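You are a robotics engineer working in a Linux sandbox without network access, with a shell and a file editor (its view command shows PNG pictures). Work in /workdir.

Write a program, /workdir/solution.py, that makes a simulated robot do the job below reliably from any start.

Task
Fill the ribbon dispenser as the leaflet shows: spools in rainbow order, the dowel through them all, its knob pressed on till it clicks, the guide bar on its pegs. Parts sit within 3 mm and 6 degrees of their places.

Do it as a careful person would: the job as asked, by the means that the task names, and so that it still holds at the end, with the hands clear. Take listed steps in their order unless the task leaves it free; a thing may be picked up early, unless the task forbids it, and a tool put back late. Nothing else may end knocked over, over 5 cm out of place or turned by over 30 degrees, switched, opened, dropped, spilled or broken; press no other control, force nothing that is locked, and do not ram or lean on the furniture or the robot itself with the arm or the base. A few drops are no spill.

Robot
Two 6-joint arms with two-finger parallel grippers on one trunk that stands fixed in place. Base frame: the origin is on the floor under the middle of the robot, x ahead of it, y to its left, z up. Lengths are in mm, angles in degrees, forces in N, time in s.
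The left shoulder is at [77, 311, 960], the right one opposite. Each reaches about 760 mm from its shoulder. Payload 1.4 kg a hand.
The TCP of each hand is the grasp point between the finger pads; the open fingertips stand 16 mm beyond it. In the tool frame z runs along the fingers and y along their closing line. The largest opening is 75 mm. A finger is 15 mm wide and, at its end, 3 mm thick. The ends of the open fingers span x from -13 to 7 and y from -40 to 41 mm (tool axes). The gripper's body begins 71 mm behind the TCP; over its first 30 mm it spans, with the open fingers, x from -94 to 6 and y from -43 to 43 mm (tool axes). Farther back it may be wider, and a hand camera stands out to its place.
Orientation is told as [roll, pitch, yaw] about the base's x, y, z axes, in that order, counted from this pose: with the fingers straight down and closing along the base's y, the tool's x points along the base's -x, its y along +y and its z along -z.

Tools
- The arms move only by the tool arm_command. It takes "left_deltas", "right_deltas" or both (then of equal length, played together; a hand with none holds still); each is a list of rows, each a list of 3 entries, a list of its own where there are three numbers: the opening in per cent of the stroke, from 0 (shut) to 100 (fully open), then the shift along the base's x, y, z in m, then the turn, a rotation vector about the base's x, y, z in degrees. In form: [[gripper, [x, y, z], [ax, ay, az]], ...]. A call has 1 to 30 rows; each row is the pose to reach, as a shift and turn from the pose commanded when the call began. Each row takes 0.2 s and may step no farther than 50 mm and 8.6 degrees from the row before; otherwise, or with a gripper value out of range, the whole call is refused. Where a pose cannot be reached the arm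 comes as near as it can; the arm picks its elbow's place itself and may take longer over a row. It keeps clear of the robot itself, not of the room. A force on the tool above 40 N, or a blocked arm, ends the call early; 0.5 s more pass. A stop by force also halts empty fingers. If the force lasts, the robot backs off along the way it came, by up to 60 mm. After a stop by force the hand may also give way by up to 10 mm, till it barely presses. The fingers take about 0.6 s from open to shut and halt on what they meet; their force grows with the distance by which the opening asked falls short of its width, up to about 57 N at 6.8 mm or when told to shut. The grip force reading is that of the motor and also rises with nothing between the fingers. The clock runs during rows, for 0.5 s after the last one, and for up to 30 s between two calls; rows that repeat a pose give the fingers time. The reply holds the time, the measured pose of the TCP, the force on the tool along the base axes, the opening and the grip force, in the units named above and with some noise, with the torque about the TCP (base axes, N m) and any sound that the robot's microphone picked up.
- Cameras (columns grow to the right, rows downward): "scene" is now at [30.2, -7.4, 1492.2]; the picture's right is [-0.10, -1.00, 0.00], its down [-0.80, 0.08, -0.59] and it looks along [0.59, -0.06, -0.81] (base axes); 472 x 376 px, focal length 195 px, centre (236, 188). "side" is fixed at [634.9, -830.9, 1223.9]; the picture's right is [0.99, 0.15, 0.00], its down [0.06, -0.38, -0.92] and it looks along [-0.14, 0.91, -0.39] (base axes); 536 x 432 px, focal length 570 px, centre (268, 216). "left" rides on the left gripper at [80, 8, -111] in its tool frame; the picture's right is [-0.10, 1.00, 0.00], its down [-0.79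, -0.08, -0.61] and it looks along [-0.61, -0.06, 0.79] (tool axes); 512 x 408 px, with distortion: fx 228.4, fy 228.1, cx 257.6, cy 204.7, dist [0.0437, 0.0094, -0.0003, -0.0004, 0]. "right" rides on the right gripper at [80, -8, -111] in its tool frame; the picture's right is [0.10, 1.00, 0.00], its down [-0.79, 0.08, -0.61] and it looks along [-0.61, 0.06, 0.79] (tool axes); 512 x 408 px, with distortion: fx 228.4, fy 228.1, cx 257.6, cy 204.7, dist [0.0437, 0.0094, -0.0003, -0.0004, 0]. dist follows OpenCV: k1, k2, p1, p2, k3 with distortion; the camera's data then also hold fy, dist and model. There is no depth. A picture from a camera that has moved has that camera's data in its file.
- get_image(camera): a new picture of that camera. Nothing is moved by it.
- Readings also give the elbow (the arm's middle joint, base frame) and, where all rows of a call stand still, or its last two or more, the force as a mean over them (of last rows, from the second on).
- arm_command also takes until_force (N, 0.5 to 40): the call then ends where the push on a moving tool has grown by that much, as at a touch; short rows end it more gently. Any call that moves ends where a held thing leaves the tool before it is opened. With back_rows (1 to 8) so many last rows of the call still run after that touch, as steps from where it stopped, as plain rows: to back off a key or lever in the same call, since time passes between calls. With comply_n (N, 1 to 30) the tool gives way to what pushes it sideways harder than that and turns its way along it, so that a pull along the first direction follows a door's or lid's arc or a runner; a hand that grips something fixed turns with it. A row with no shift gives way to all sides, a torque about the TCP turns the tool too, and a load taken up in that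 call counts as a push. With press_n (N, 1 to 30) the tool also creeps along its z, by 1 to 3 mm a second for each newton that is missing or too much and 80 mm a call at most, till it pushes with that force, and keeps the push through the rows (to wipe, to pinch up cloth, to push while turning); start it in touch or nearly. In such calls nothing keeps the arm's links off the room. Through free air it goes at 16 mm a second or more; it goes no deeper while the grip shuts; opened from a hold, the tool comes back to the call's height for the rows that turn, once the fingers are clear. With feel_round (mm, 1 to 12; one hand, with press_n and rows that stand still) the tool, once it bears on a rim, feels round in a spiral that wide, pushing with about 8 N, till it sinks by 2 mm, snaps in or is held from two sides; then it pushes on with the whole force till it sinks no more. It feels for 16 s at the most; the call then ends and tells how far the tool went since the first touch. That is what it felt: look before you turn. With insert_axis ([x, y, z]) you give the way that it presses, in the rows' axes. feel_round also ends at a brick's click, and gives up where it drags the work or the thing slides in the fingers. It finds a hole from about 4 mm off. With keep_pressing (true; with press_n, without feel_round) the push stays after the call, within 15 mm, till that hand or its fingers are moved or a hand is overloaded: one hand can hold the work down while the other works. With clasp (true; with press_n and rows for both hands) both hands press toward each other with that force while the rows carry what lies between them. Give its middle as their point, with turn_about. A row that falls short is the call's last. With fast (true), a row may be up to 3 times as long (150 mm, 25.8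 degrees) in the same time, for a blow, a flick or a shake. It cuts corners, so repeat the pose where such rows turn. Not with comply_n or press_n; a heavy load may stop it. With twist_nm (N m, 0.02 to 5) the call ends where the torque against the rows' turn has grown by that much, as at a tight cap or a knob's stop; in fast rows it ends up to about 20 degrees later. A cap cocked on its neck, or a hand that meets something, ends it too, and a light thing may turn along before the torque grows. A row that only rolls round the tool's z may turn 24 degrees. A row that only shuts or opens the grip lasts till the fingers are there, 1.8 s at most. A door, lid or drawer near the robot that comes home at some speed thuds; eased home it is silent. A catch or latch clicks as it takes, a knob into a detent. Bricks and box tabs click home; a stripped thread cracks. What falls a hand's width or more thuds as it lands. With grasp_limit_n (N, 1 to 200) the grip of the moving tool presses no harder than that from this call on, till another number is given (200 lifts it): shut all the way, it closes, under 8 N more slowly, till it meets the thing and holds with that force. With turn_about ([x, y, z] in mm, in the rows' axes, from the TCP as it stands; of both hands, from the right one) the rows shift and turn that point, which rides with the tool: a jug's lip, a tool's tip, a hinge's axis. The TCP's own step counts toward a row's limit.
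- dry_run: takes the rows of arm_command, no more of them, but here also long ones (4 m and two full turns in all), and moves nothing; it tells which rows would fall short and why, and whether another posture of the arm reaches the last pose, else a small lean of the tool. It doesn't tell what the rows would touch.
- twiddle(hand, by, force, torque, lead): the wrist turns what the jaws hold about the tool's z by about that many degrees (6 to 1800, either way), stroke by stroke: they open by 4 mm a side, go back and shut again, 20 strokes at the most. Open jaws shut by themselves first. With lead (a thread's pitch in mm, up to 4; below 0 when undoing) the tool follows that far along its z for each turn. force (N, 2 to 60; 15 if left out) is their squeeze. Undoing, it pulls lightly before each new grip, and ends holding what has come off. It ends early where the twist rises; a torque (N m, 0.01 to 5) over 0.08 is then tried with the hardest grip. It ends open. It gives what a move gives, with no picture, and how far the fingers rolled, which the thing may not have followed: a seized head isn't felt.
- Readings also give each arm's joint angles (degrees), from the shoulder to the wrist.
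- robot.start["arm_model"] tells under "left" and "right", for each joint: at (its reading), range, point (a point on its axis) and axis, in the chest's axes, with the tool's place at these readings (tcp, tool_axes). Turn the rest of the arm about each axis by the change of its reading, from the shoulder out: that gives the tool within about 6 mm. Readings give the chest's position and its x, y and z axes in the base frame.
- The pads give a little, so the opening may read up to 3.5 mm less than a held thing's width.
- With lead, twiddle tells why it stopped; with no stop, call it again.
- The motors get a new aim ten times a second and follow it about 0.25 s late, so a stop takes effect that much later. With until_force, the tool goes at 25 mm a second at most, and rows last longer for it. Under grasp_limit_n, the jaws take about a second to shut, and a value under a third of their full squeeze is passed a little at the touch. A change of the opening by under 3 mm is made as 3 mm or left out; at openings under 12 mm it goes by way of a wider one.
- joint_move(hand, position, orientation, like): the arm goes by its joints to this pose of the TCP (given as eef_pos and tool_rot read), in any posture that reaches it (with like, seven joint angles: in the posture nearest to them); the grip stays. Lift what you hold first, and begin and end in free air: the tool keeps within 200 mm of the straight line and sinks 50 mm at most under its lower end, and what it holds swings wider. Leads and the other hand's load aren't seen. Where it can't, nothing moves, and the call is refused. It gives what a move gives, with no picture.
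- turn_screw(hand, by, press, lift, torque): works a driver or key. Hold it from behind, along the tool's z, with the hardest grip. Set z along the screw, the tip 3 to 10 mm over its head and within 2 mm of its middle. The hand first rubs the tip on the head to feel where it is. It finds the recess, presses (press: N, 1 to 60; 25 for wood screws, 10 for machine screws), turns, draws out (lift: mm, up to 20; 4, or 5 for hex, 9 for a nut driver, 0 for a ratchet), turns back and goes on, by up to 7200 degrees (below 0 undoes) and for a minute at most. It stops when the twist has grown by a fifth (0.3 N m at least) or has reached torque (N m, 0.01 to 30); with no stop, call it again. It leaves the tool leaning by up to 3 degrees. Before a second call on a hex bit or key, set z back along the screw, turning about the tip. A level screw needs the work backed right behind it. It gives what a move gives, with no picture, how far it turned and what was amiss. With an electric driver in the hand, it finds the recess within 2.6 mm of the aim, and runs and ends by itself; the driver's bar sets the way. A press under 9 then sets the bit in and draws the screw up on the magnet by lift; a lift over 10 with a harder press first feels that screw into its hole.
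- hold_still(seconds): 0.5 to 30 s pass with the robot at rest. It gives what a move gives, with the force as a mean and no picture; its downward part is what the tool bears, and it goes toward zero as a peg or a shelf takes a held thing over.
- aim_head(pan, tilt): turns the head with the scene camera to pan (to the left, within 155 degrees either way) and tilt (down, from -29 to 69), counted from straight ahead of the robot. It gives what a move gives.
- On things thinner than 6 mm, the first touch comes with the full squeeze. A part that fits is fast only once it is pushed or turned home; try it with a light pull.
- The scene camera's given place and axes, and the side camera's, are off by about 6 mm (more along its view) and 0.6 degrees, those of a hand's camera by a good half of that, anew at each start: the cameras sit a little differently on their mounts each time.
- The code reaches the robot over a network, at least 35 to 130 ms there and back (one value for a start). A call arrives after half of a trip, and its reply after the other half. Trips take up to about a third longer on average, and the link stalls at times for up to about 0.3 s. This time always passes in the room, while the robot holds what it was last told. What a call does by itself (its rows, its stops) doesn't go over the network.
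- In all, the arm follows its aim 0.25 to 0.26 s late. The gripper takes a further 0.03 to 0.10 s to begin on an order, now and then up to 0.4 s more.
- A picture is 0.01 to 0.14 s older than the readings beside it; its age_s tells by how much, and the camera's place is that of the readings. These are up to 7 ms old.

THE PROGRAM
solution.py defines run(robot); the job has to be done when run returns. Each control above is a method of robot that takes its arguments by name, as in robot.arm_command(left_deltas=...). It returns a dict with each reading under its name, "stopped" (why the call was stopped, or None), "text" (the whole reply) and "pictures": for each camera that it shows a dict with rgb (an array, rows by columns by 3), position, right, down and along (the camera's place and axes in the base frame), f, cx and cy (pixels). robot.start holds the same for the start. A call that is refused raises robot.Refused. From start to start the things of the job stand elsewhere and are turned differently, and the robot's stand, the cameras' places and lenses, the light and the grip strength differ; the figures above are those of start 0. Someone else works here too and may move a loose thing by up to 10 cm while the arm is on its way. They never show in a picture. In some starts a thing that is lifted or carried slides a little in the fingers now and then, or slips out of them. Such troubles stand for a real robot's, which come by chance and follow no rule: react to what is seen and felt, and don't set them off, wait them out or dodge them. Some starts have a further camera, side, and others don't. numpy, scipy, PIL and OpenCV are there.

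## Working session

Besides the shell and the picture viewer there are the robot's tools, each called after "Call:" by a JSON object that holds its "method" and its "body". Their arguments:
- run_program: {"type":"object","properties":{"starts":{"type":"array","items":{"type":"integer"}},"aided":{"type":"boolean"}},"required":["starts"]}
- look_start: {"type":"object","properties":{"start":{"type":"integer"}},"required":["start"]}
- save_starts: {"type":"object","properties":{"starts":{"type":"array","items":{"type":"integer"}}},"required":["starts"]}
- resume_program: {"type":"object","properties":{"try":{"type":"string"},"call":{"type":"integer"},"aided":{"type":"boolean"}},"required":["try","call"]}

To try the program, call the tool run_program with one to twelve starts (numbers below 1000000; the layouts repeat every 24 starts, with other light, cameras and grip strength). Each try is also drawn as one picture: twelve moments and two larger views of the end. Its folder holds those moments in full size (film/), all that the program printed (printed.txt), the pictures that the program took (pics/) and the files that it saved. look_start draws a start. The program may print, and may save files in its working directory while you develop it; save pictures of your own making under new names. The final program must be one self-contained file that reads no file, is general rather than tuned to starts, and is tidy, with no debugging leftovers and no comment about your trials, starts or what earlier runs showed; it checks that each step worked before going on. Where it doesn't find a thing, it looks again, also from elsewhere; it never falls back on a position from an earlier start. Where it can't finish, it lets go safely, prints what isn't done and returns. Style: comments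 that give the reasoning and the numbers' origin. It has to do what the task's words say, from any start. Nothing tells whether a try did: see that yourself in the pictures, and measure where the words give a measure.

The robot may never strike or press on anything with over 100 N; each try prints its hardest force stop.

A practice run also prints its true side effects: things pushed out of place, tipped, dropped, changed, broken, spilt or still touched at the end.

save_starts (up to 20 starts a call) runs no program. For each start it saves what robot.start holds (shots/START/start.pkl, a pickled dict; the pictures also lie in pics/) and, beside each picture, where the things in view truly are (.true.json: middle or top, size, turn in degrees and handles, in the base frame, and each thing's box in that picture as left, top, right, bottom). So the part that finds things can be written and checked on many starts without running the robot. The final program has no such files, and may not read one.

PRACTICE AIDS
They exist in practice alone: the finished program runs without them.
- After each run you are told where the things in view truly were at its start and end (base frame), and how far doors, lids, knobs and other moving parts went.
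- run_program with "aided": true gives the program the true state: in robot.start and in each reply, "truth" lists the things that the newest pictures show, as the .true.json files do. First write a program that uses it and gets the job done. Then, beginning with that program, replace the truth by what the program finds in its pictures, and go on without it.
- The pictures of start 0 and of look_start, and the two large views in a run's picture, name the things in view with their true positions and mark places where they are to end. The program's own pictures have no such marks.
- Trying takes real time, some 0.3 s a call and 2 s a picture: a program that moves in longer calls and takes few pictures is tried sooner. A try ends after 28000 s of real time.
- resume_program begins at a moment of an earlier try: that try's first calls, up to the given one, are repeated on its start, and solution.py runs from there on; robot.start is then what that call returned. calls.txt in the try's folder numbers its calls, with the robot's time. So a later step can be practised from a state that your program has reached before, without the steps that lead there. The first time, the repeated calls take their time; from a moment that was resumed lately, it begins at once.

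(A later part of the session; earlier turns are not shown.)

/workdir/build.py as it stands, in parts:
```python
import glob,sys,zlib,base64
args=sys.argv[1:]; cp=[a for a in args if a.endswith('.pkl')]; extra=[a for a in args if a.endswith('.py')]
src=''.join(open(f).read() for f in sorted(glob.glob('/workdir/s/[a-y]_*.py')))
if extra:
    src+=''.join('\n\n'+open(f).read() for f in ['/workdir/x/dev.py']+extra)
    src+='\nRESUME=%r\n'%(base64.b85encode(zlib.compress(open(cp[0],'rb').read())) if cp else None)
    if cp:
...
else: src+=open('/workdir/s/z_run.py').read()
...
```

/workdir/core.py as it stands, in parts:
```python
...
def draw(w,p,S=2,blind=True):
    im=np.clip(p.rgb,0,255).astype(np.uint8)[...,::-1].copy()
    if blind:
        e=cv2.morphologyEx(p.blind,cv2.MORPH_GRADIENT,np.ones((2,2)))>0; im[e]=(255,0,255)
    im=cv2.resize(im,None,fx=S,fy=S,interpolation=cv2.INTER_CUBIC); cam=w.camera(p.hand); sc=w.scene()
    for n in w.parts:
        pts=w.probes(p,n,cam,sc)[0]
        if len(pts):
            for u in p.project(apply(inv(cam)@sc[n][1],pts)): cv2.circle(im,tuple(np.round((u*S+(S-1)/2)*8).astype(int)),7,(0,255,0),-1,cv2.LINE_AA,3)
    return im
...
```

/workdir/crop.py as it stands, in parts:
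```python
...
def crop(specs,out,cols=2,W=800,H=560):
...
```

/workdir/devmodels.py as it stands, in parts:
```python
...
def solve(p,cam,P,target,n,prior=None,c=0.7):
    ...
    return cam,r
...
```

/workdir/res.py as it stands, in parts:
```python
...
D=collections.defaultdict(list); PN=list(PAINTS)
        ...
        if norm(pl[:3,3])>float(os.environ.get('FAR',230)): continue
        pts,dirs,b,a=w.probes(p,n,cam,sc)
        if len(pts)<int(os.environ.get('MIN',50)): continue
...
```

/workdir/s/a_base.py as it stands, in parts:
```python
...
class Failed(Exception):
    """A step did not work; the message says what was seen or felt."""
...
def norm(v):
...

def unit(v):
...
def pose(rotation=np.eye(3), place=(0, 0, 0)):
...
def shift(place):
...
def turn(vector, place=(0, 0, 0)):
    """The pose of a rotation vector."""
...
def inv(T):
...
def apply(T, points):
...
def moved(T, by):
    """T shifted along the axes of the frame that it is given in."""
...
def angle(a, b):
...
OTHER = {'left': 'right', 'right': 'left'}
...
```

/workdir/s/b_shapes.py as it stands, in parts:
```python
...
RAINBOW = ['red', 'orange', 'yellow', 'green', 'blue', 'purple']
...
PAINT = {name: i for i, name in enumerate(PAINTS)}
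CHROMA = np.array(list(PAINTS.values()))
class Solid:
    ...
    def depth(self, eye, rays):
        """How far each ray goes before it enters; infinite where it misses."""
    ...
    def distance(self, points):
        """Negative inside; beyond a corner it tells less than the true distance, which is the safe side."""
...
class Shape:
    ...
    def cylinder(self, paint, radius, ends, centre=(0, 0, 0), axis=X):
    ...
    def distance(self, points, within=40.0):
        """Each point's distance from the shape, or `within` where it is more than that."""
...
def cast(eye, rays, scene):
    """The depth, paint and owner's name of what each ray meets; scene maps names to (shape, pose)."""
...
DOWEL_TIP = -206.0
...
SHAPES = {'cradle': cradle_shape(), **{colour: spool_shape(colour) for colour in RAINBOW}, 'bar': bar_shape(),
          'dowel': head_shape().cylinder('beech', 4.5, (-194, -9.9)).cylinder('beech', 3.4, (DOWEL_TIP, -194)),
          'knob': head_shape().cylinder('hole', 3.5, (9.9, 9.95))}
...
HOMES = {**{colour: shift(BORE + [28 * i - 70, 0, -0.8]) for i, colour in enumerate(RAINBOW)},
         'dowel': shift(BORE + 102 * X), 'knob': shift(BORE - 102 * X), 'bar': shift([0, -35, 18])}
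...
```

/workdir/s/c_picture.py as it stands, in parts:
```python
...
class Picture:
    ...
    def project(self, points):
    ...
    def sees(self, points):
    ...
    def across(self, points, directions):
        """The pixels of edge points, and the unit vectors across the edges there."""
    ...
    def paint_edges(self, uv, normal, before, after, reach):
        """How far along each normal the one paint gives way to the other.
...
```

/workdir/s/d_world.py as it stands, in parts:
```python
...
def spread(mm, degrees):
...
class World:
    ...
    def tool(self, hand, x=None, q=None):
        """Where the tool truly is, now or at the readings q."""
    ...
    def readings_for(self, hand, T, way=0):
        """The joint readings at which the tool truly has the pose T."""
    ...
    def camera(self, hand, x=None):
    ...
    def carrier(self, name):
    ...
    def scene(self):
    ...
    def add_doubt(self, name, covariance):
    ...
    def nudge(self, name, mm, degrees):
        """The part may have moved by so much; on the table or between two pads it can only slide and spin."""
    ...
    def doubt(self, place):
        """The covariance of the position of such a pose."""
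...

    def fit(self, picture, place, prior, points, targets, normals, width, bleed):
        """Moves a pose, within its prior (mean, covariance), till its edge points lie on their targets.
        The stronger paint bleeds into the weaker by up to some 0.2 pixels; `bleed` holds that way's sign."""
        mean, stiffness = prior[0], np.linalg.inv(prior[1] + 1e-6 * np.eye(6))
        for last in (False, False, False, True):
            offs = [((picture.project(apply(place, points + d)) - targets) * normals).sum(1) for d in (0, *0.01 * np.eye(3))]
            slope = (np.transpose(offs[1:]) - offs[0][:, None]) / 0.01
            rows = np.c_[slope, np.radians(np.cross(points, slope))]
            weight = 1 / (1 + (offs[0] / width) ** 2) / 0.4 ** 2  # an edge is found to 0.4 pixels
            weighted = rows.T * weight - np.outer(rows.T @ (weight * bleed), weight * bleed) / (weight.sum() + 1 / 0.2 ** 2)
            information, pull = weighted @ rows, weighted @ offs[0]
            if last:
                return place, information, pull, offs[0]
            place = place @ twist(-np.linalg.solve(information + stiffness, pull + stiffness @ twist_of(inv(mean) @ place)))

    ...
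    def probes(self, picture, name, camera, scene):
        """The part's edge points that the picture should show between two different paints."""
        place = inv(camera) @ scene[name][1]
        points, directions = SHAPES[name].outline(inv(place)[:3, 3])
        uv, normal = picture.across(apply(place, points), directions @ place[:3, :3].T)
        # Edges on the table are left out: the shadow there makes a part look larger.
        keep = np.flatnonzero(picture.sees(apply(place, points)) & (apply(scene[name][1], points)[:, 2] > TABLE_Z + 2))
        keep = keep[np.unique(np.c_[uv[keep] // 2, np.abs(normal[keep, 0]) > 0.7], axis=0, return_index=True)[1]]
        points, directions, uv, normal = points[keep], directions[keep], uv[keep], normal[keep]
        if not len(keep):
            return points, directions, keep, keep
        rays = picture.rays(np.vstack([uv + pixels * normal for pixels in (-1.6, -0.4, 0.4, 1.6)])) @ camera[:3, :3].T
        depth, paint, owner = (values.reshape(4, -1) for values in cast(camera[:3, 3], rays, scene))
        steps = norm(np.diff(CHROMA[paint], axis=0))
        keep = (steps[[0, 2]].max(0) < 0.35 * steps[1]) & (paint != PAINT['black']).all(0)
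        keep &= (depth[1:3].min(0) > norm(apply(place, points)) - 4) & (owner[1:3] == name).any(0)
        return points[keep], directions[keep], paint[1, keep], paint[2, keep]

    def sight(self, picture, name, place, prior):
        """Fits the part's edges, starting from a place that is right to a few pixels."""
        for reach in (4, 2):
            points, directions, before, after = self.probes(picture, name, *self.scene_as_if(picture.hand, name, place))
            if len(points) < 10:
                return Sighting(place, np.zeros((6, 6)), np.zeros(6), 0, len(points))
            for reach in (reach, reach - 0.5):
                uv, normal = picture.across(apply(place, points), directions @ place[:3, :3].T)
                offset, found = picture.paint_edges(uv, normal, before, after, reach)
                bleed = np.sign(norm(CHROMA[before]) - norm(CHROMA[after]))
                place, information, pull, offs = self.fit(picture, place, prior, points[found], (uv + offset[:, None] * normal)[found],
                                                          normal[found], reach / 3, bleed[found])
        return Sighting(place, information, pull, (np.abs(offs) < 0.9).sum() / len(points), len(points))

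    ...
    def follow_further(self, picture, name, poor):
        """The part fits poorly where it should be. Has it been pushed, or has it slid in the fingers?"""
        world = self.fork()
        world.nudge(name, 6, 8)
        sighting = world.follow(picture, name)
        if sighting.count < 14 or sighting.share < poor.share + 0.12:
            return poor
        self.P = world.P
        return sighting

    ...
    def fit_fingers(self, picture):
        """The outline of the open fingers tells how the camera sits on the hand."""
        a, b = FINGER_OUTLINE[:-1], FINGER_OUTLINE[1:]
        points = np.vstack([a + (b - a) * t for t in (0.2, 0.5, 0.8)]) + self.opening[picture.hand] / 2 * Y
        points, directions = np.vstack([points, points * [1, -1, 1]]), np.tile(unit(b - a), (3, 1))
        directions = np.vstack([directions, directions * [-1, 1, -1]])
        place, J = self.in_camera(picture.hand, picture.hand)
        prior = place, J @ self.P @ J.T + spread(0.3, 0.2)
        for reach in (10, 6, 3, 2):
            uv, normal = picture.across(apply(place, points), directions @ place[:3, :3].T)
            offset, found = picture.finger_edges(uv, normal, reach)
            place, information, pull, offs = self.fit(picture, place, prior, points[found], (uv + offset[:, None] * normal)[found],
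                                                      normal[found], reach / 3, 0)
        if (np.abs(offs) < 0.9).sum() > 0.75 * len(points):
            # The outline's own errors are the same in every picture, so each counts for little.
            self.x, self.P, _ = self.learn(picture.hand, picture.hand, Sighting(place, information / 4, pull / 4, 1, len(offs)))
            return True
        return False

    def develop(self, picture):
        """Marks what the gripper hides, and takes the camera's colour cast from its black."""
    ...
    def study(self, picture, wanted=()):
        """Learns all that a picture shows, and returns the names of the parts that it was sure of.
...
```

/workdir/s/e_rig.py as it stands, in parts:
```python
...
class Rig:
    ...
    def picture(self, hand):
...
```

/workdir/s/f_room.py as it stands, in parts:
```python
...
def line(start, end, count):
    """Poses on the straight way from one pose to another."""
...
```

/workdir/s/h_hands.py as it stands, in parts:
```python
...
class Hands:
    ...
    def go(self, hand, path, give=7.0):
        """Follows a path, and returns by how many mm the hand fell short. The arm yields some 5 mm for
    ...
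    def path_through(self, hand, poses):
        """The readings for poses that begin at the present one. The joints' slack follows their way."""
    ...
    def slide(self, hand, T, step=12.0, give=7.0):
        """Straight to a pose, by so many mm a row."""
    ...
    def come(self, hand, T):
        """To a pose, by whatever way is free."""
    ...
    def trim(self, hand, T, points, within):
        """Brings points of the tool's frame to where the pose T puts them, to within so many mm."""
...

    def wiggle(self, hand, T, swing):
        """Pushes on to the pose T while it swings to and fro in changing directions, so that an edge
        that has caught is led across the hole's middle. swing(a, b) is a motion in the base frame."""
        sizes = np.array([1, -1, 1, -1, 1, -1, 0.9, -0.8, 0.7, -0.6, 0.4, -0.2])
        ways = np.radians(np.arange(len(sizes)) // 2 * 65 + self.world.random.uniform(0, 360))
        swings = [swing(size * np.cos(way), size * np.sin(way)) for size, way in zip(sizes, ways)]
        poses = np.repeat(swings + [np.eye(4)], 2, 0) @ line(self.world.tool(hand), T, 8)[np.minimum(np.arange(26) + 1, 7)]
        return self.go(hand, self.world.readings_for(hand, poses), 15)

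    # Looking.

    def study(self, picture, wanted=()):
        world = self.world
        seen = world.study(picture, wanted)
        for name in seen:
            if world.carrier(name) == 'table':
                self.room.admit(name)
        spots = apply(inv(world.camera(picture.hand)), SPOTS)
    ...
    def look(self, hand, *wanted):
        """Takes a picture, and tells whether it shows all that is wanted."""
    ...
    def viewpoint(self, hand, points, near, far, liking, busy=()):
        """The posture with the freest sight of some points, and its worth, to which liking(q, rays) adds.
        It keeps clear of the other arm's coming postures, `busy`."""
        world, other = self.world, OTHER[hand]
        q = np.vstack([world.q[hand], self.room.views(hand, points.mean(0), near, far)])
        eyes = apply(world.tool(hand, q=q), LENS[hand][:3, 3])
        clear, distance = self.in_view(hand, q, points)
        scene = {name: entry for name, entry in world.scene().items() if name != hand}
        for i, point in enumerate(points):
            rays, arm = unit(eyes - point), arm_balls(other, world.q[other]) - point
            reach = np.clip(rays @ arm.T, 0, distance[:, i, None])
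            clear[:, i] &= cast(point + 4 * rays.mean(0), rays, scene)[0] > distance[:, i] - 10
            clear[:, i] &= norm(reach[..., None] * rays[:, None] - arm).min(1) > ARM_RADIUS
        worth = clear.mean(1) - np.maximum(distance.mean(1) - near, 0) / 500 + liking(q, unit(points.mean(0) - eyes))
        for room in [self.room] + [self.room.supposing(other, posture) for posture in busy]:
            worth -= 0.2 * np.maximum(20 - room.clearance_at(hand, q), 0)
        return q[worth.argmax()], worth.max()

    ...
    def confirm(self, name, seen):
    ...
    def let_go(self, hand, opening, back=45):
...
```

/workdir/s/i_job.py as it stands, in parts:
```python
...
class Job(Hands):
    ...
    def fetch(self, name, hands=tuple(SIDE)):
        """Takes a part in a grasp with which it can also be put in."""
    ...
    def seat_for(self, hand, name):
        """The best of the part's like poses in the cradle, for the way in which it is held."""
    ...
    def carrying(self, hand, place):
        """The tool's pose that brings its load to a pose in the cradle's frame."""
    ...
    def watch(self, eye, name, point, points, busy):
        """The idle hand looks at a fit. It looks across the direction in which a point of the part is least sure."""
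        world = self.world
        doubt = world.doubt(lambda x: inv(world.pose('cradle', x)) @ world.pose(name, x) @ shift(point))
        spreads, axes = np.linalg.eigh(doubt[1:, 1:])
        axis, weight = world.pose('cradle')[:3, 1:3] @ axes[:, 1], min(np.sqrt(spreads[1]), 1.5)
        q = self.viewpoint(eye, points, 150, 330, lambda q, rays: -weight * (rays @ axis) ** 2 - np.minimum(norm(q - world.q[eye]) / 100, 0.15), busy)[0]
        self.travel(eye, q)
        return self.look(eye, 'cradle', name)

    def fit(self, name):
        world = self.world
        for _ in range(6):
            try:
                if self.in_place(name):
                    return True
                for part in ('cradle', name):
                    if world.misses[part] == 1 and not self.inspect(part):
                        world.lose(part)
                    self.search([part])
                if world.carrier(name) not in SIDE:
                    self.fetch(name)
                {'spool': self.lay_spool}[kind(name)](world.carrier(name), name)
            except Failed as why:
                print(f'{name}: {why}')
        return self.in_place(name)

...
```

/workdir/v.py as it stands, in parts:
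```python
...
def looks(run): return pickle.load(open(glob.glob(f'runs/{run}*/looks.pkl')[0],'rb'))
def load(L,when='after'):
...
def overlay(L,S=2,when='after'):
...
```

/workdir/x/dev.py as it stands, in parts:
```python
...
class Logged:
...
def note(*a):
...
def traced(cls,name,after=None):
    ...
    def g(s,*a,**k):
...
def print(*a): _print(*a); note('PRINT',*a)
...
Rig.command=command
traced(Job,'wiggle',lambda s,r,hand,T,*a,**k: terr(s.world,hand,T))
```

View /workdir/pics/g.png

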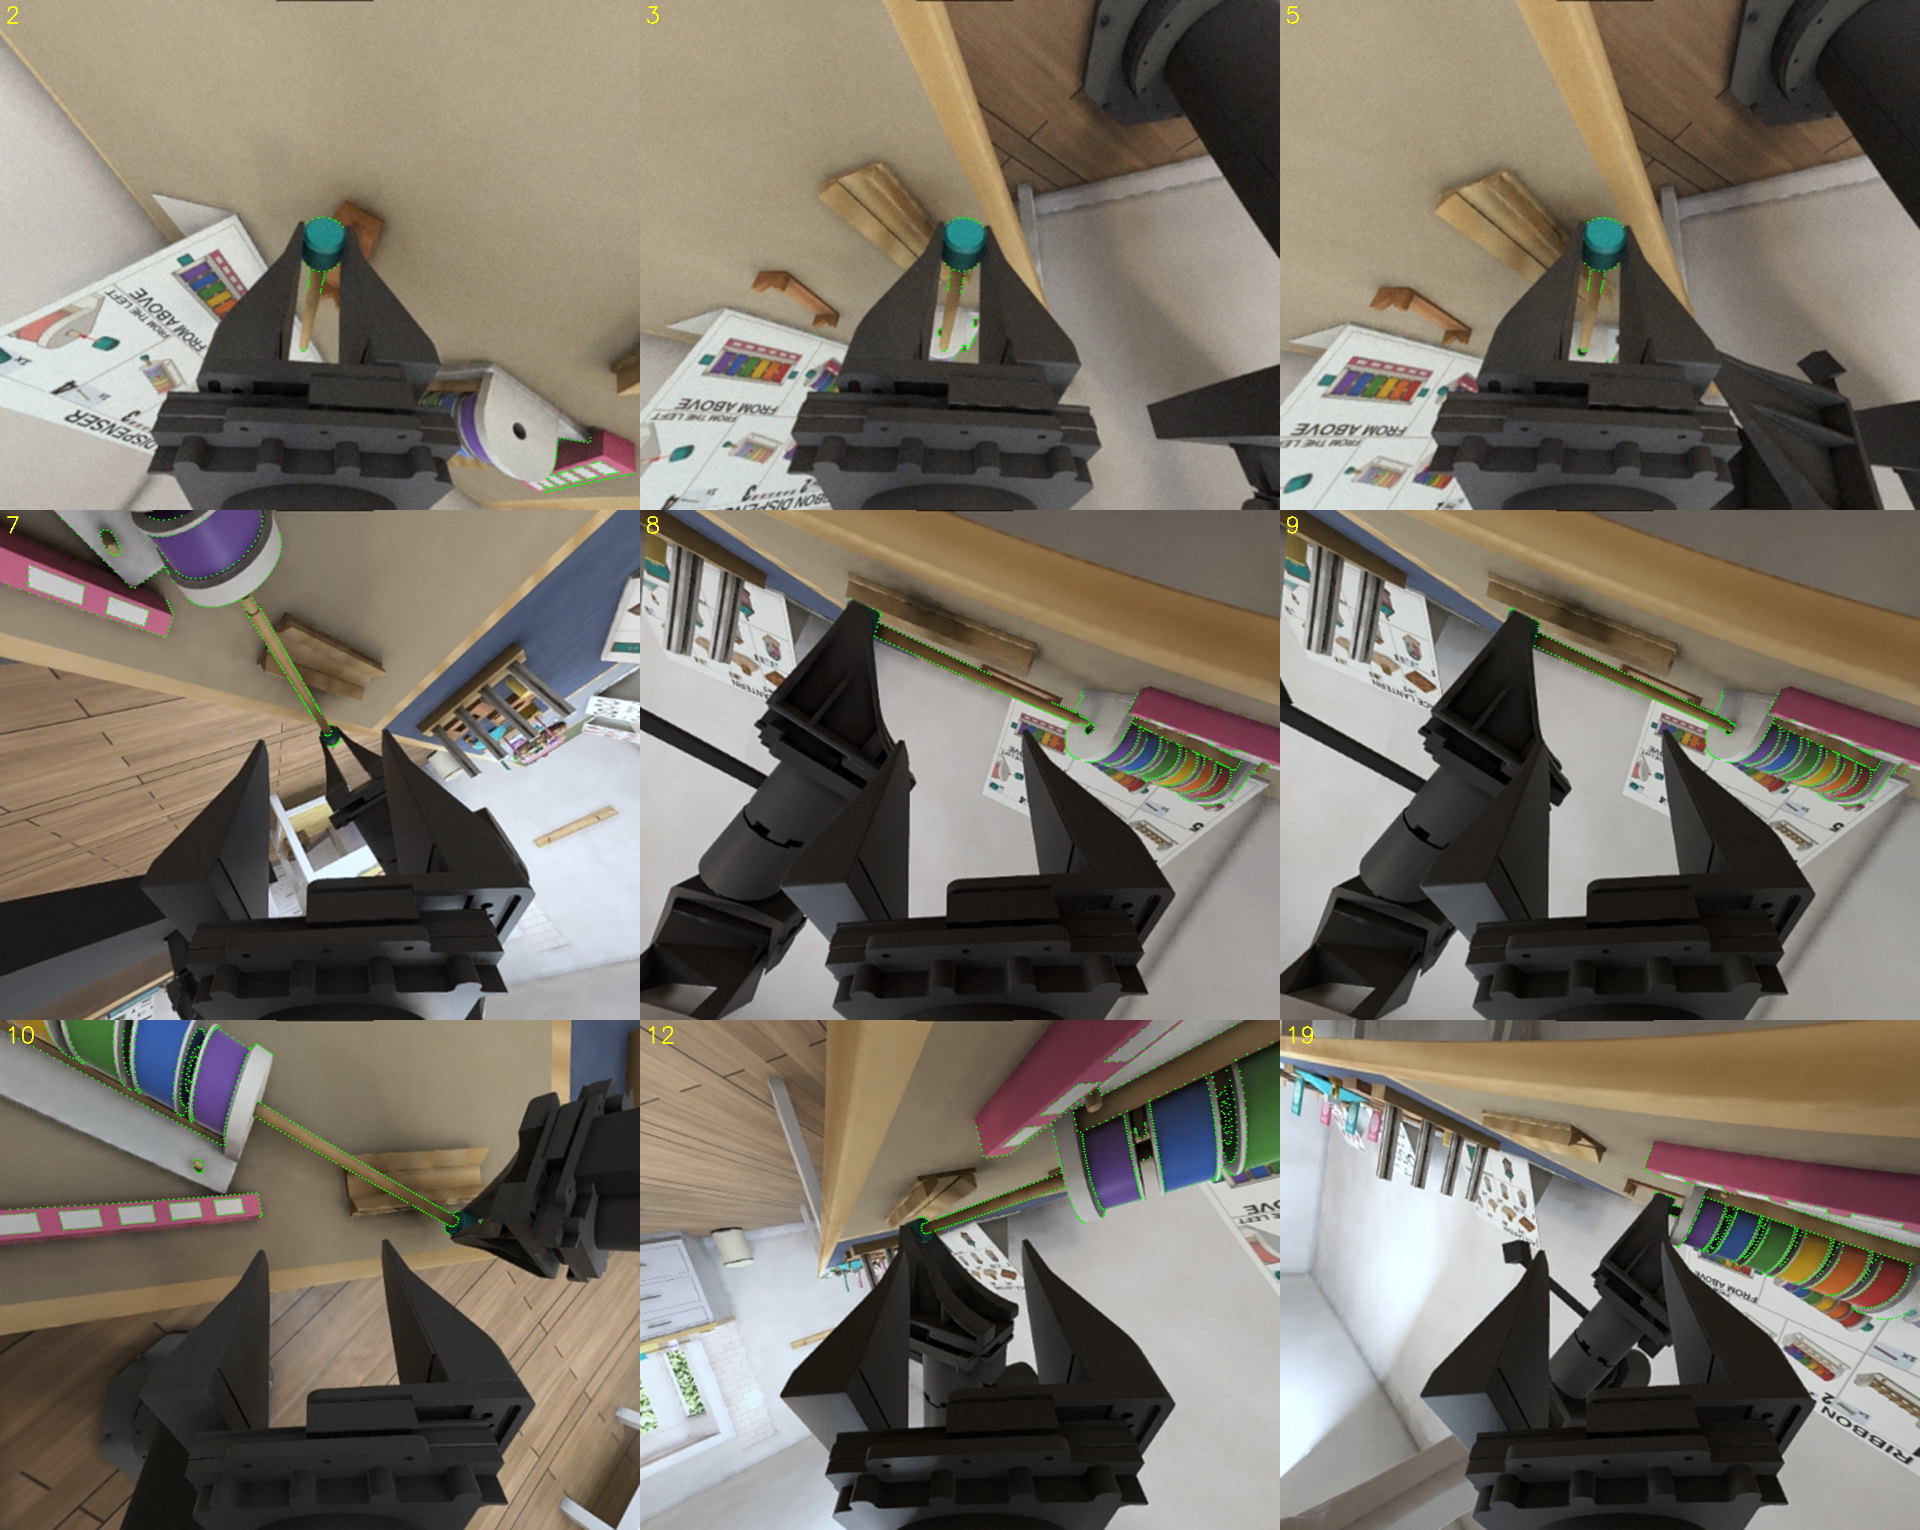

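```bash
cd /workdir && export OMP_NUM_THREADS=1 && python3 - <<'E'
from v import *
LL=looks('011'); raw=lambda k: cv2.imdecode(LL[k]['png'],1)[...,::-1].copy()
def at(k,pt,n='dowel'):
    w,p=load(LL[k]); return p.project(apply(inv(w.camera(p.hand))@w.pose(n),np.array(pt,float)))
specs=[]
for k in (4,6,7,8): 
    u=at(k,[-197,0,0]); specs.append((raw(k),u[0]-30,u[1]-21,60))
specs.append((overlay(LL[4],1),0,20,512)); u=at(5,[-197,0,0]); specs.append((raw(5),u[0]-30,u[1]-25,60))
crop(specs,'pics/g.png',3,600,420)
E
MIN=30 FAR=400 LEAST=25 python3 res.py 011 dowel
```

```text
10.0 9.9 teal table 29 found 0.79 px -0.14 sd 0.17  px/mm 0.95
11.0 9.0 teal table 103 found 0.82 px -0.49 sd 0.35  px/mm 1.05
4.5 side beech table 739 found 0.95 px 0.26 sd 0.38  px/mm 1.09
4.5 side beech teak 92 found 0.55 px 0.35 sd 0.72  px/mm 1.08
4.5 side beech teal 29 found 0.72 px 0.50 sd 0.29  px/mm 0.98
4.5 side beech wood 161 found 0.61 px 0.36 sd 0.74  px/mm 1.12
4.5 9.9 beech teal 44 found 1.00 px -0.19 sd 0.26  px/mm 0.72
```

View /workdir/pics/g.png

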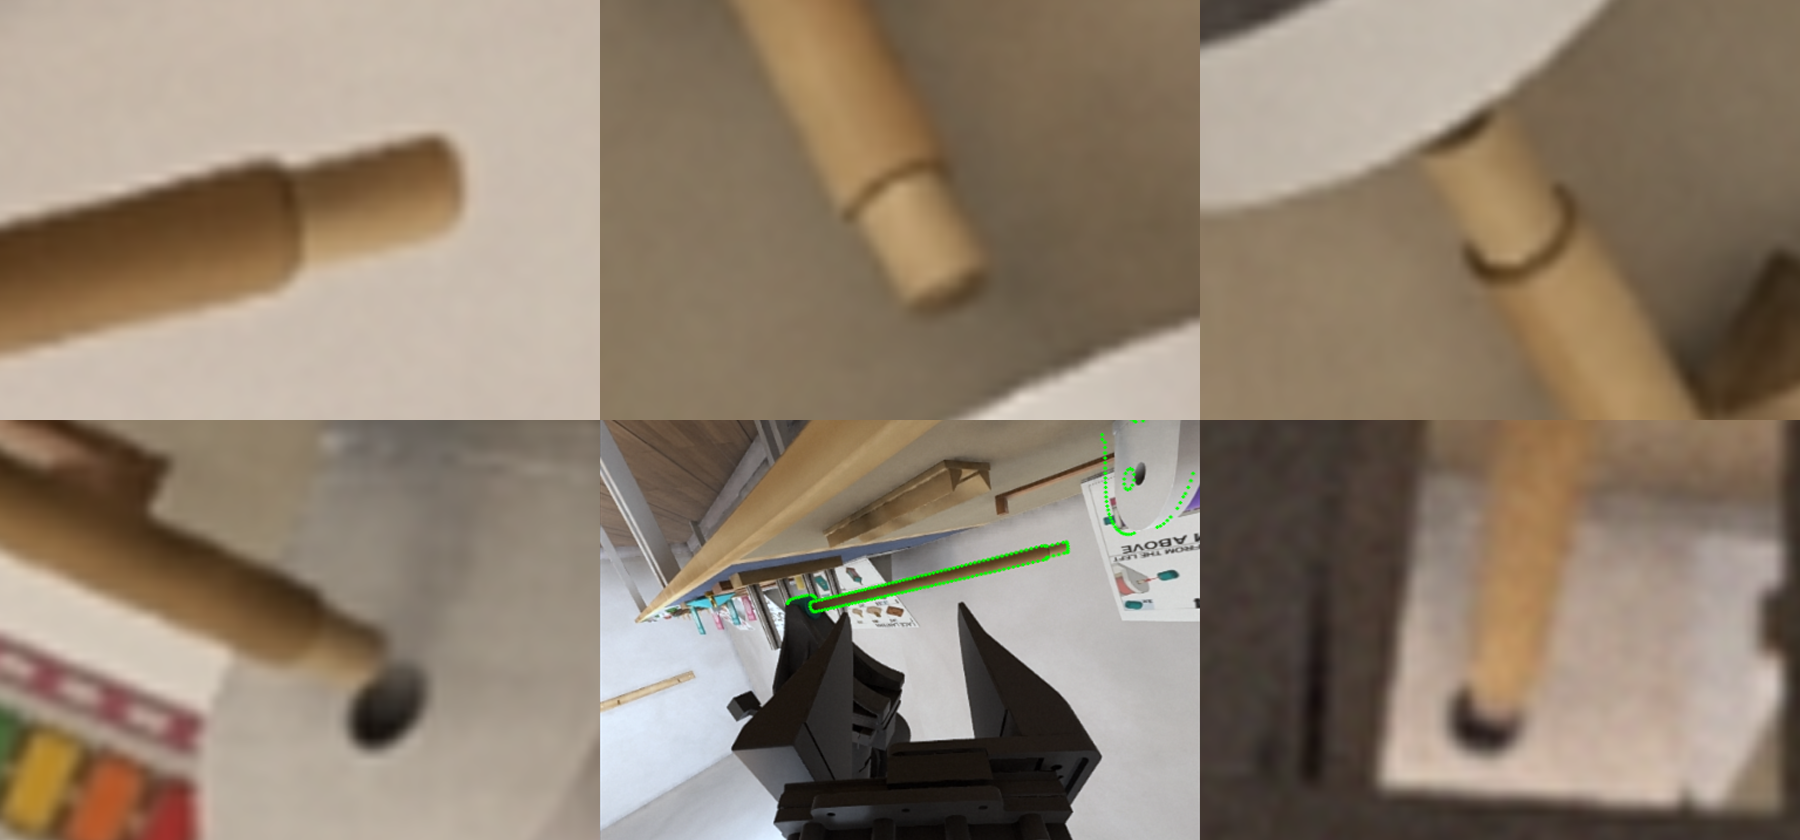

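```bash
cd /workdir && export OMP_NUM_THREADS=1 && cat > /tmp/a.py <<'E'
import sys; sys.path.insert(0,'/workdir')
from v import *
rows=[]
for run,ks in (('011',range(0,14)),('010_start0',range(3,46)),('010_start1',range(2,30)),('010_start3',range(2,8))):
  LL=looks(run)
  for k in ks:
    w,p=load(LL[k]); w.develop(p); cam=w.camera(p.hand); pl=inv(cam)@w.pose('dowel'); eye=inv(pl)[:3,3]
    for lo,hi,r in ((-190,-170,4.5),(-150,-110,4.5),(-100,-55,4.5),(-30,-14,4.5),(-204,-197,3.4),(-7,7,11)):
        xs=np.linspace(lo,hi,12); c=np.outer(xs,X); side=unit(np.cross(X,eye)); 
        P=apply(pl,c); 
        if not p.sees(P).all() or norm(P).max()>330 or angle(eye-c.mean(0),X)<35 or angle(eye-c.mean(0),X)>145: continue
        sc=w.scene(); dep,pa,ow=cast(cam[:3,3],unit(apply(w.pose('dowel'),np.vstack([c+side*(r+2.5),c-side*(r+2.5),c]))-cam[:3,3]),sc)
        if (ow[:24]!='table').any() or (ow[24:]!='dowel').any(): continue
        offs=[];offl=[]
        for s in (1,-1):
            uv,nr=p.across(apply(pl,c+s*r*side),np.tile(pl[:3,0],(12,1))); g=((p.project(apply(pl,c+s*(r+1)*side))-uv)*nr).sum(1); nr=nr*np.sign(g)[:,None]
            o,f=p.paint_edges(uv,nr,np.full(12,PAINT['beech' if r<10 else 'teal']),np.zeros(12,int),2.5)
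            offs.append(np.median(o[f]) if f.sum()>7 else np.nan)
        rows.append((r,np.abs(g).mean(),np.mean(offs),k,int(run[:3])*10+int(run[-1])))
a=np.array(rows); a=a[~np.isnan(a[:,2])]
for r in (4.5,3.4,11):
  for run in np.unique(a[:,4]):
    b=a[(a[:,0]==r)&(a[:,4]==run)]
    print(r,run,*['%.1f-%.1f: n%d %.2f'%(lo,hi,m.sum(),np.median(b[m,2])) for lo,hi in ((0,.9),(.9,1.2),(1.2,1.6),(1.6,2),(2,4)) for m in [(b[:,1]>lo)&(b[:,1]<=hi)] if m.any()],sep=' | ')
E
python3 /tmp/a.py
```

```text
4.5 | 100.0
4.5 | 101.0
4.5 | 103.0 | 1.2-1.6: n1 0.31 | 1.6-2.0: n1 0.19
4.5 | 111.0 | 0.0-0.9: n1 0.41 | 0.9-1.2: n5 0.23 | 1.2-1.6: n2 0.36
3.4 | 100.0 | 0.9-1.2: n7 0.52 | 1.2-1.6: n10 0.45
3.4 | 101.0 | 1.2-1.6: n1 0.72
3.4 | 103.0 | 1.2-1.6: n1 0.42 | 1.6-2.0: n1 -0.01
3.4 | 111.0 | 1.2-1.6: n3 0.21
11 | 100.0 | 1.2-1.6: n1 -0.49
11 | 101.0 | 0.9-1.2: n1 -0.07
11 | 103.0
11 | 111.0 | 1.2-1.6: n1 -0.36
```

```bash
cd /workdir && cat > ed.py <<'E'
def sub(f,*pairs):
    f='/workdir/'+f; s=open(f).read()
    for a,b in pairs:
        assert s.count(a)==1,(f,a,s.count(a)); s=s.replace(a,b)
    open(f,'w').write(s)
def between(f,a,b,new):
    f='/workdir/'+f; s=open(f).read(); assert s.count(a)==1,(a,s.count(a)); i=s.index(a); j=s.index(b,i+1) if b else len(s)
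    open(f,'w').write(s[:i]+new+s[j:])
E
python3 - <<'E'
from ed import *
sub('s/b_shapes.py',("cylinder('beech', 4.5, (-194, -9.9)).cylinder('beech', 3.4, (DOWEL_TIP, -194))","cylinder('beech', 4.6, (-194, -9.9)).cylinder('beech', 3.55, (DOWEL_TIP, -194))"))
sub('s/d_world.py',
('''width, bleed):
        """Moves a pose, within its prior (mean, covariance), till its edge points lie on their targets.
        The stronger paint bleeds into the weaker by up to some 0.2 pixels; `bleed` holds that way's sign."""
''','''width, biases):
        """Moves a pose, within its prior (mean, covariance), till its edge points lie on their targets.
        Each column of `biases` is an error that the edges may share, in pixels."""
'''),
('''            weighted = rows.T * weight - np.outer(rows.T @ (weight * bleed), weight * bleed) / (weight.sum() + 1 / 0.2 ** 2)
''','''            shared = biases.T * weight
            weighted = rows.T * weight - (shared @ rows).T @ np.linalg.solve(shared @ biases + np.eye(len(shared)), shared)
'''),
('''        """The part's edge points that the picture should show between two different paints."""
''','''        """The part's edge points that the picture should show between two different paints: the points,
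        their directions, the two paints, and for a silhouette the side on which the part ends."""
'''),
("            return points, directions, keep, keep\n","            return points, directions, keep, keep, keep\n"),
("        return points[keep], directions[keep], paint[1, keep], paint[2, keep]\n",
"""        outward = np.where((owner[1] != owner[2]), np.where(owner[1] == name, 1, -1), np.trunc(np.clip((depth[2] - depth[1]) / 4, -1, 1)))
        return points[keep], directions[keep], paint[1, keep], paint[2, keep], outward[keep]
"""),
("points, directions, before, after = self.probes","points, directions, before, after, outward = self.probes"),
('''            for reach in (reach, reach - 0.5):
''','''            # A strong colour bleeds into a weak one and a bright part into its ground, by some 0.2 pixels;
            # and the part may be 0.1 mm stouter or slimmer than its model.
            biases = np.c_[0.2 * np.sign(norm(CHROMA[before]) - norm(CHROMA[after])), 0.15 * outward,
                           0.1 * outward * picture.matrix[0, 0] / apply(place, points)[:, 2]]
            for reach in (reach, reach - 0.5):
'''),
("                bleed = np.sign(norm(CHROMA[before]) - norm(CHROMA[after]))\n",""),
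("reach / 3, bleed[found])","reach / 3, biases[found])"),
("normal[found], reach / 3, 0)","normal[found], reach / 3, np.zeros((found.sum(), 1)))"),
("sighting.share < poor.share + 0.12:","sighting.share <= max(poor.share + 0.12, 0.5):"))
between('s/h_hands.py','    def wiggle(','    # Looking.','''    def nod(self, hand, T, across, swing):
        """Creeps on to the pose T while the hand rocks about an axis by so many degrees, and a little about the
        other one. A round end that has caught on a hole's rim is thus swept across the middle again and again."""
        world, rows = self.world, np.arange(28)
        fade = np.clip(np.minimum(rows / 1.5, (27 - rows) / 6), 0, 1)[:, None]
        aside = np.repeat(world.random.permutation([-0.2, -0.1, 0, 0.1, 0.2]), 6)[:28]
        swings = swing * fade * (np.outer(np.sin(rows * np.pi / 3), across[0]) + np.outer(aside, across[1]))
        poses = line(world.tool(hand), T, 28)
        poses[:, :3, :3] = turn(swings)[:, :3, :3] @ poses[:, :3, :3]
        return self.go(hand, self.path_through(hand, poses), 15)

''')
sub('s/h_hands.py',
('''        worth = clear.mean(1) - np.maximum(distance.mean(1) - near, 0) / 500 + liking(q, unit(points.mean(0) - eyes))
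''','''        # From under 35 degrees the parts stand against things that have no model, not against the mat.
        rays = unit(points.mean(0) - eyes)
        worth = clear.mean(1) - np.maximum(distance.mean(1) - near, 0) / 500 - 5 * np.maximum(rays[:, 2] + 0.57, 0) + liking(q, rays)
'''))
sub('s/i_job.py',
('''    def fit(self, name):''','''    def dowel_out(self):
        """How far the dowel still has to go."""
        return self.world.between('cradle', 'dowel')[0, 3] - HOMES['dowel'][0, 3]

    def thread_dowel(self, hand, name):
        world, eye, seat = self.world, OTHER[hand], self.seat_for(hand, name)
        tip = DOWEL_TIP * X

        def goal(out, up=0):
            return self.carrying(hand, moved(seat, [out, 0, up]))

        def watch(to):
            out = self.dowel_out()
            outside = apply(world.pose(name), np.outer([1, 0.7, 0.2], -np.clip(out + 5, 14, 204) * X))
            points = np.vstack([outside, apply(world.pose('cradle'), [[87, 11, 68], [30, 11, 65], [-20, 11, 65]])])
            self.confirm('cradle', self.watch(eye, name, tip, points, [world.readings_for(hand, goal(at)) for at in (out, to)]))
            return self.dowel_out()

        def advance(to, nodding):
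            before = self.dowel_out()
            if nodding:
                self.nod(hand, goal(to), world.pose('cradle')[:3, 1:3].T, nodding)
            else:
                self.slide(hand, goal(to), min(2 + (before - to) / 8, 8), 15)
            world.add_doubt('cradle', spread([1 + (before - to) / 5, 1, 0], [0, 0, 0.5]))
            world.nudge(name, 0.2, 0.3)
            return watch(max(to - 60, 0))

        self.look(hand, name)
        self.come(hand, goal(230, 30))
        self.look(hand, name)
        watch(200)
        self.slide(hand, goal(206))
        for _ in range(4):
            for _ in range(3):
                self.look(hand, name)
                watch(170)
                if np.trace(self.doubt_in_cradle(name, tip)) < 0.9 ** 2:
                    break
            self.slide(hand, goal(201), 4)
            self.trim(hand, goal(201), apply(world.between(hand, name), [tip]), 1)
            if advance(189, 0) < 193.5:
                break
            self.slide(hand, goal(206))
        else:
            raise Failed('the tip did not find the hole')
        for to, past, nodding in ((175, 181, 2.5), (125, 131, 0), (75, 81, 0), (27, 33, 0), (13, 18, 1.5), (0, 2, 3)):
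            for _ in range(4):
                if self.dowel_out() < past or advance(max(to, self.dowel_out() - 12) if nodding else to, nodding) < past:
                    break
                nodding = nodding or 1.5
            else:
                raise Failed(f'the dowel is stuck {self.dowel_out():.0f} mm short')
        width = world.opening[hand]
        world.put(name, 'cradle', world.pose('cradle') @ moved(HOMES[name], [self.dowel_out(), 0, -0.7]), spread([1.5, 0.3, 0.3], 0.15))
        self.let_go(hand, width + 10)
        self.look(hand, name)

    def doubt_in_cradle(self, name, point):
        """The covariance of a part's point across the dowel's line."""
        world = self.world
        return world.doubt(lambda x: inv(world.pose('cradle', x)) @ world.pose(name, x) @ shift(point))[1:, 1:]

    def fit(self, name):'''),
('''        doubt = world.doubt(lambda x: inv(world.pose('cradle', x)) @ world.pose(name, x) @ shift(point))
        spreads, axes = np.linalg.eigh(doubt[1:, 1:])
''','''        spreads, axes = np.linalg.eigh(self.doubt_in_cradle(name, point))
'''),
("        return self.look(eye, 'cradle', name)\n","        return 'cradle' in self.study(self.rig.picture(eye), ('cradle', name))\n"),
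("{'spool': self.lay_spool}","{'spool': self.lay_spool, 'dowel': self.thread_dowel}"))
sub('x/dev.py',("traced(Job,'wiggle',","traced(Job,'nod',"))
sub('core.py',("pts=w.probes(p,n,cam,sc)[0]","pts=w.probes(p,n,cam,sc)[0]"))
sub('res.py',("pts,dirs,b,a=w.probes","pts,dirs,b,a,_=w.probes"))
E
cat >> x/dev.py <<'E'
def fitstate(job,r,eye,name,point,*a):
    w=job.world; D=w.between('cradle',name); t=STATE['robot'].truth; out=[name,'out %.1f'%(D[0,3]-HOMES[name][0,3]),'org',(D[:3,3]-HOMES[name][:3,3])[1:].round(1),'tip',(apply(D,point)-HOMES[name][:3,3])[1:].round(1),'sd',np.sqrt(np.diag(job.doubt_in_cradle(name,point))).round(2),'cradle',w.pose('cradle')[:2,3].round(1)]
    if name in t and 'cradle' in t:
        C=turn(t['cradle']['yaw']*Z,[*t['cradle']['centre'][:2],740]); out+=['TRUE',(apply(inv(C),t[name]['centre'])-HOMES[name][:3,3]+(98*X if name=='dowel' else 0)).round(1)]
    return out
traced(Job,'watch',fitstate)
E
cat > x/dowel.py <<'E'
def experiment(job,robot):
    w=job.world
    for n in RAINBOW: w.put(n,'cradle',w.pose('cradle')@HOMES[n],spread([.6,.3,.3],1.5))
    job.fetch('dowel'); hand=w.carrier('dowel'); eye=OTHER[hand]
    class Done(Exception): pass
    put=w.put
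    def stop(*a): raise Done
    w.put=lambda n,c,*a: stop() if (n,c)==('dowel','cradle') else put(n,c,*a)
    try: job.thread_dowel(hand,'dowel')
    except Done: pass
    except Failed as e: print(e)
    del w.put
    seat=job.seat_for(hand,'dowel')
    def goal(out): return job.carrying(hand,moved(seat,[out,0,0]))
    def see():
        w.add_doubt('cradle',spread([4,1,0],[0,0,0.5])); job.look(eye,'cradle'); s=fitstate(job,0,eye,'dowel',DOWEL_TIP*X); note(*s); return job.dowel_out()
    for A in (3,2,4,3,2,4,3,2,4):
        job.slide(hand,goal(13),4,15); c=w.pose('cradle')[:3,3].copy()
        job.nod(hand,goal(1),w.pose('cradle')[:3,1:3].T,A); o=see(); print('trial',A,'out %.1f drag %.1f'%(o,norm(w.pose('cradle')[:3,3]-c)))
        if w.pose('cradle')[1,3]>105: break
E
python3 build.py x/dowel.py runs/010_start0/cp_purple.pkl; export OMP_NUM_THREADS=1; python3 t.py 0 6 | cut -c1-300
```

```text
resume at call 156
1825 lines
009_start1 |0l 6 cradle:7 green:16 bar:7 blue:11 yellow:8 orange:14 |1r 2 red:6 |2l 6 purple:16 dowel:17 |3l 5  |4l 5  |5l 5  
   missing ['knob'] res [0.4 0.4 1.  0.4 0.5 0.5 0.2 0.9 1.1] rot [0.04 0.25 1.35] 13s [array([ 3.1,  1.1,  0.5, -0.5,  0.2, -0. ]), array([-0.4, -0.1, -1.9,  0. ,  0.1, -0. ])]
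```

Call:
{"method": "resume_program", "body": {"try": "010_start0", "call": 156, "aided": true}}

```text
start 0: the program crashed; ended at 546 s after 69 calls; force stops 0; side effects: rd rod is still touched; picture: runs/012_start0/film.png
truly, at the start (base frame, mm): dispenser cradle middle [554.0, 48.0, 773.0], turned -107.0 degrees; red satin spool middle [529.0, -202.0, 774.0], turned -166.0 degrees; orange satin spool middle [478.0, 309.0, 774.0], turned -180.0 degrees; yellow satin spool middle [478.0, 201.0, 774.0], turned 0.0 degrees; green satin spool middle [516.0, -150.0, 774.0], turned 13.0 degrees; blue satin spool middle [478.0, 255.0, 774.0], turned 180.0 degrees; purple satin spool middle [541.0, -255.0, 774.0], turned 13.0 degrees; spool dowel middle [710.0, -91.0, 759.0], turned -68.0 degrees; guide bar middle [456.0, 40.0, 750.0], turned -76.0 degrees; end knob middle [599.0, 302.0, 750.0], turned 172.0 degrees; grooved post middle [577.0, -548.0, 814.0], turned -79.0 degrees; spool holder middle [478.0, 255.0, 749.0], turned -90.0 degrees; grooved post middle [629.0, -538.0, 814.0], turned -79.0 degrees; spool holder middle [529.0, -202.0, 749.0], turned -77.0 degrees; grooved post middle [680.0, -528.0, 814.0], turned -79.0 degrees; post stand middle [654.0, -533.0, 751.0], turned 11.0 degrees
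truly, at the end (base frame, mm): dispenser cradle middle [560.0, 97.0, 773.0], turned -105.0 degrees; red satin spool middle [589.0, 163.0, 777.0], turned -15.0 degrees; orange satin spool middle [582.0, 135.0, 777.0], turned -15.0 degrees; yellow satin spool middle [574.0, 108.0, 777.0], turned -15.0 degrees; green satin spool middle [567.0, 81.0, 777.0], turned 165.0 degrees; blue satin spool middle [561.0, 55.0, 777.0], turned -15.0 degrees; purple satin spool middle [553.0, 27.0, 777.0], turned -15.0 degrees; spool dowel middle [566.0, 78.0, 777.0], turned -15.0 degrees; guide bar middle [454.0, 39.0, 750.0], turned -78.0 degrees; end knob middle [599.0, 302.0, 750.0], turned 172.0 degrees; spool holder middle [526.0, -203.0, 749.0], turned -76.0 degrees; dowel rest middle [709.0, -93.0, 751.0], turned -95.0 degrees; spool holder middle [477.0, 255.0, 749.0], turned -90.0 degrees; ribbon dispenser leaflet middle [862.0, 156.0, 873.0], turned -70.0 degrees
the dowel is stuck 11 mm short
trial 3 out 9.9 drag 5.6
trial 2 out 10.4 drag 5.2
trial 4 out 10.9 drag 6.1
trial 3 out 10.1 drag 6.3
trial 2 out 9.8 drag 5.7
Traceback (most recent call last):
  File "solution.py", line 1782, in run
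    experiment(job,robot)
    ~~~~~~~~~~^^^^^^^^^^^
  File "solution.py", line 1822, in experiment
    job.nod(hand,goal(1),w.pose('cradle')[:3,1:3].T,A); o=see(); print('trial',A,'out %.1f drag %.1f'%(o,norm(w.pose('cradle')[:3,3]-c)))
    ~~~~~~~^^^^^^^^^^^^^^^^^^^^^^^^^^^^^^^^^^^^^^^^^^^
  File "solution.py", line 1765, in g
    r=f(s,*a,**k)
  File "solution.py", line 1401, in nod
    return self.go(hand, self.path_through(hand, poses), 15)
                         ~~~~~~~~~~~~~~~~~^^^^^^^^^^^^^
  File "solution.py", line 1361, in path_through
    raise Failed(f'the {hand} hand is at the end of its reach')
<run_path>.Failed: the right hand is at the end of its reach

Traceback (most recent call last):
  File "solution.py", line 1786, in run
    open('log.txt','w').write('\n'.join(LOG)+'\n'); pickle.dump(LOOKS,open('looks.pkl','wb')); pickle.dump(robot.log,open('log.pkl','wb')); pickle.dump(MOVES,open('moves.pkl','wb'))
                                                    ~~~~~~~~~~~^^^^^^^^^^^^^^^^^^^^^^^^^^^^^^
AttributeError: Can't get local object 'experiment.<locals>.<lambda>'
```

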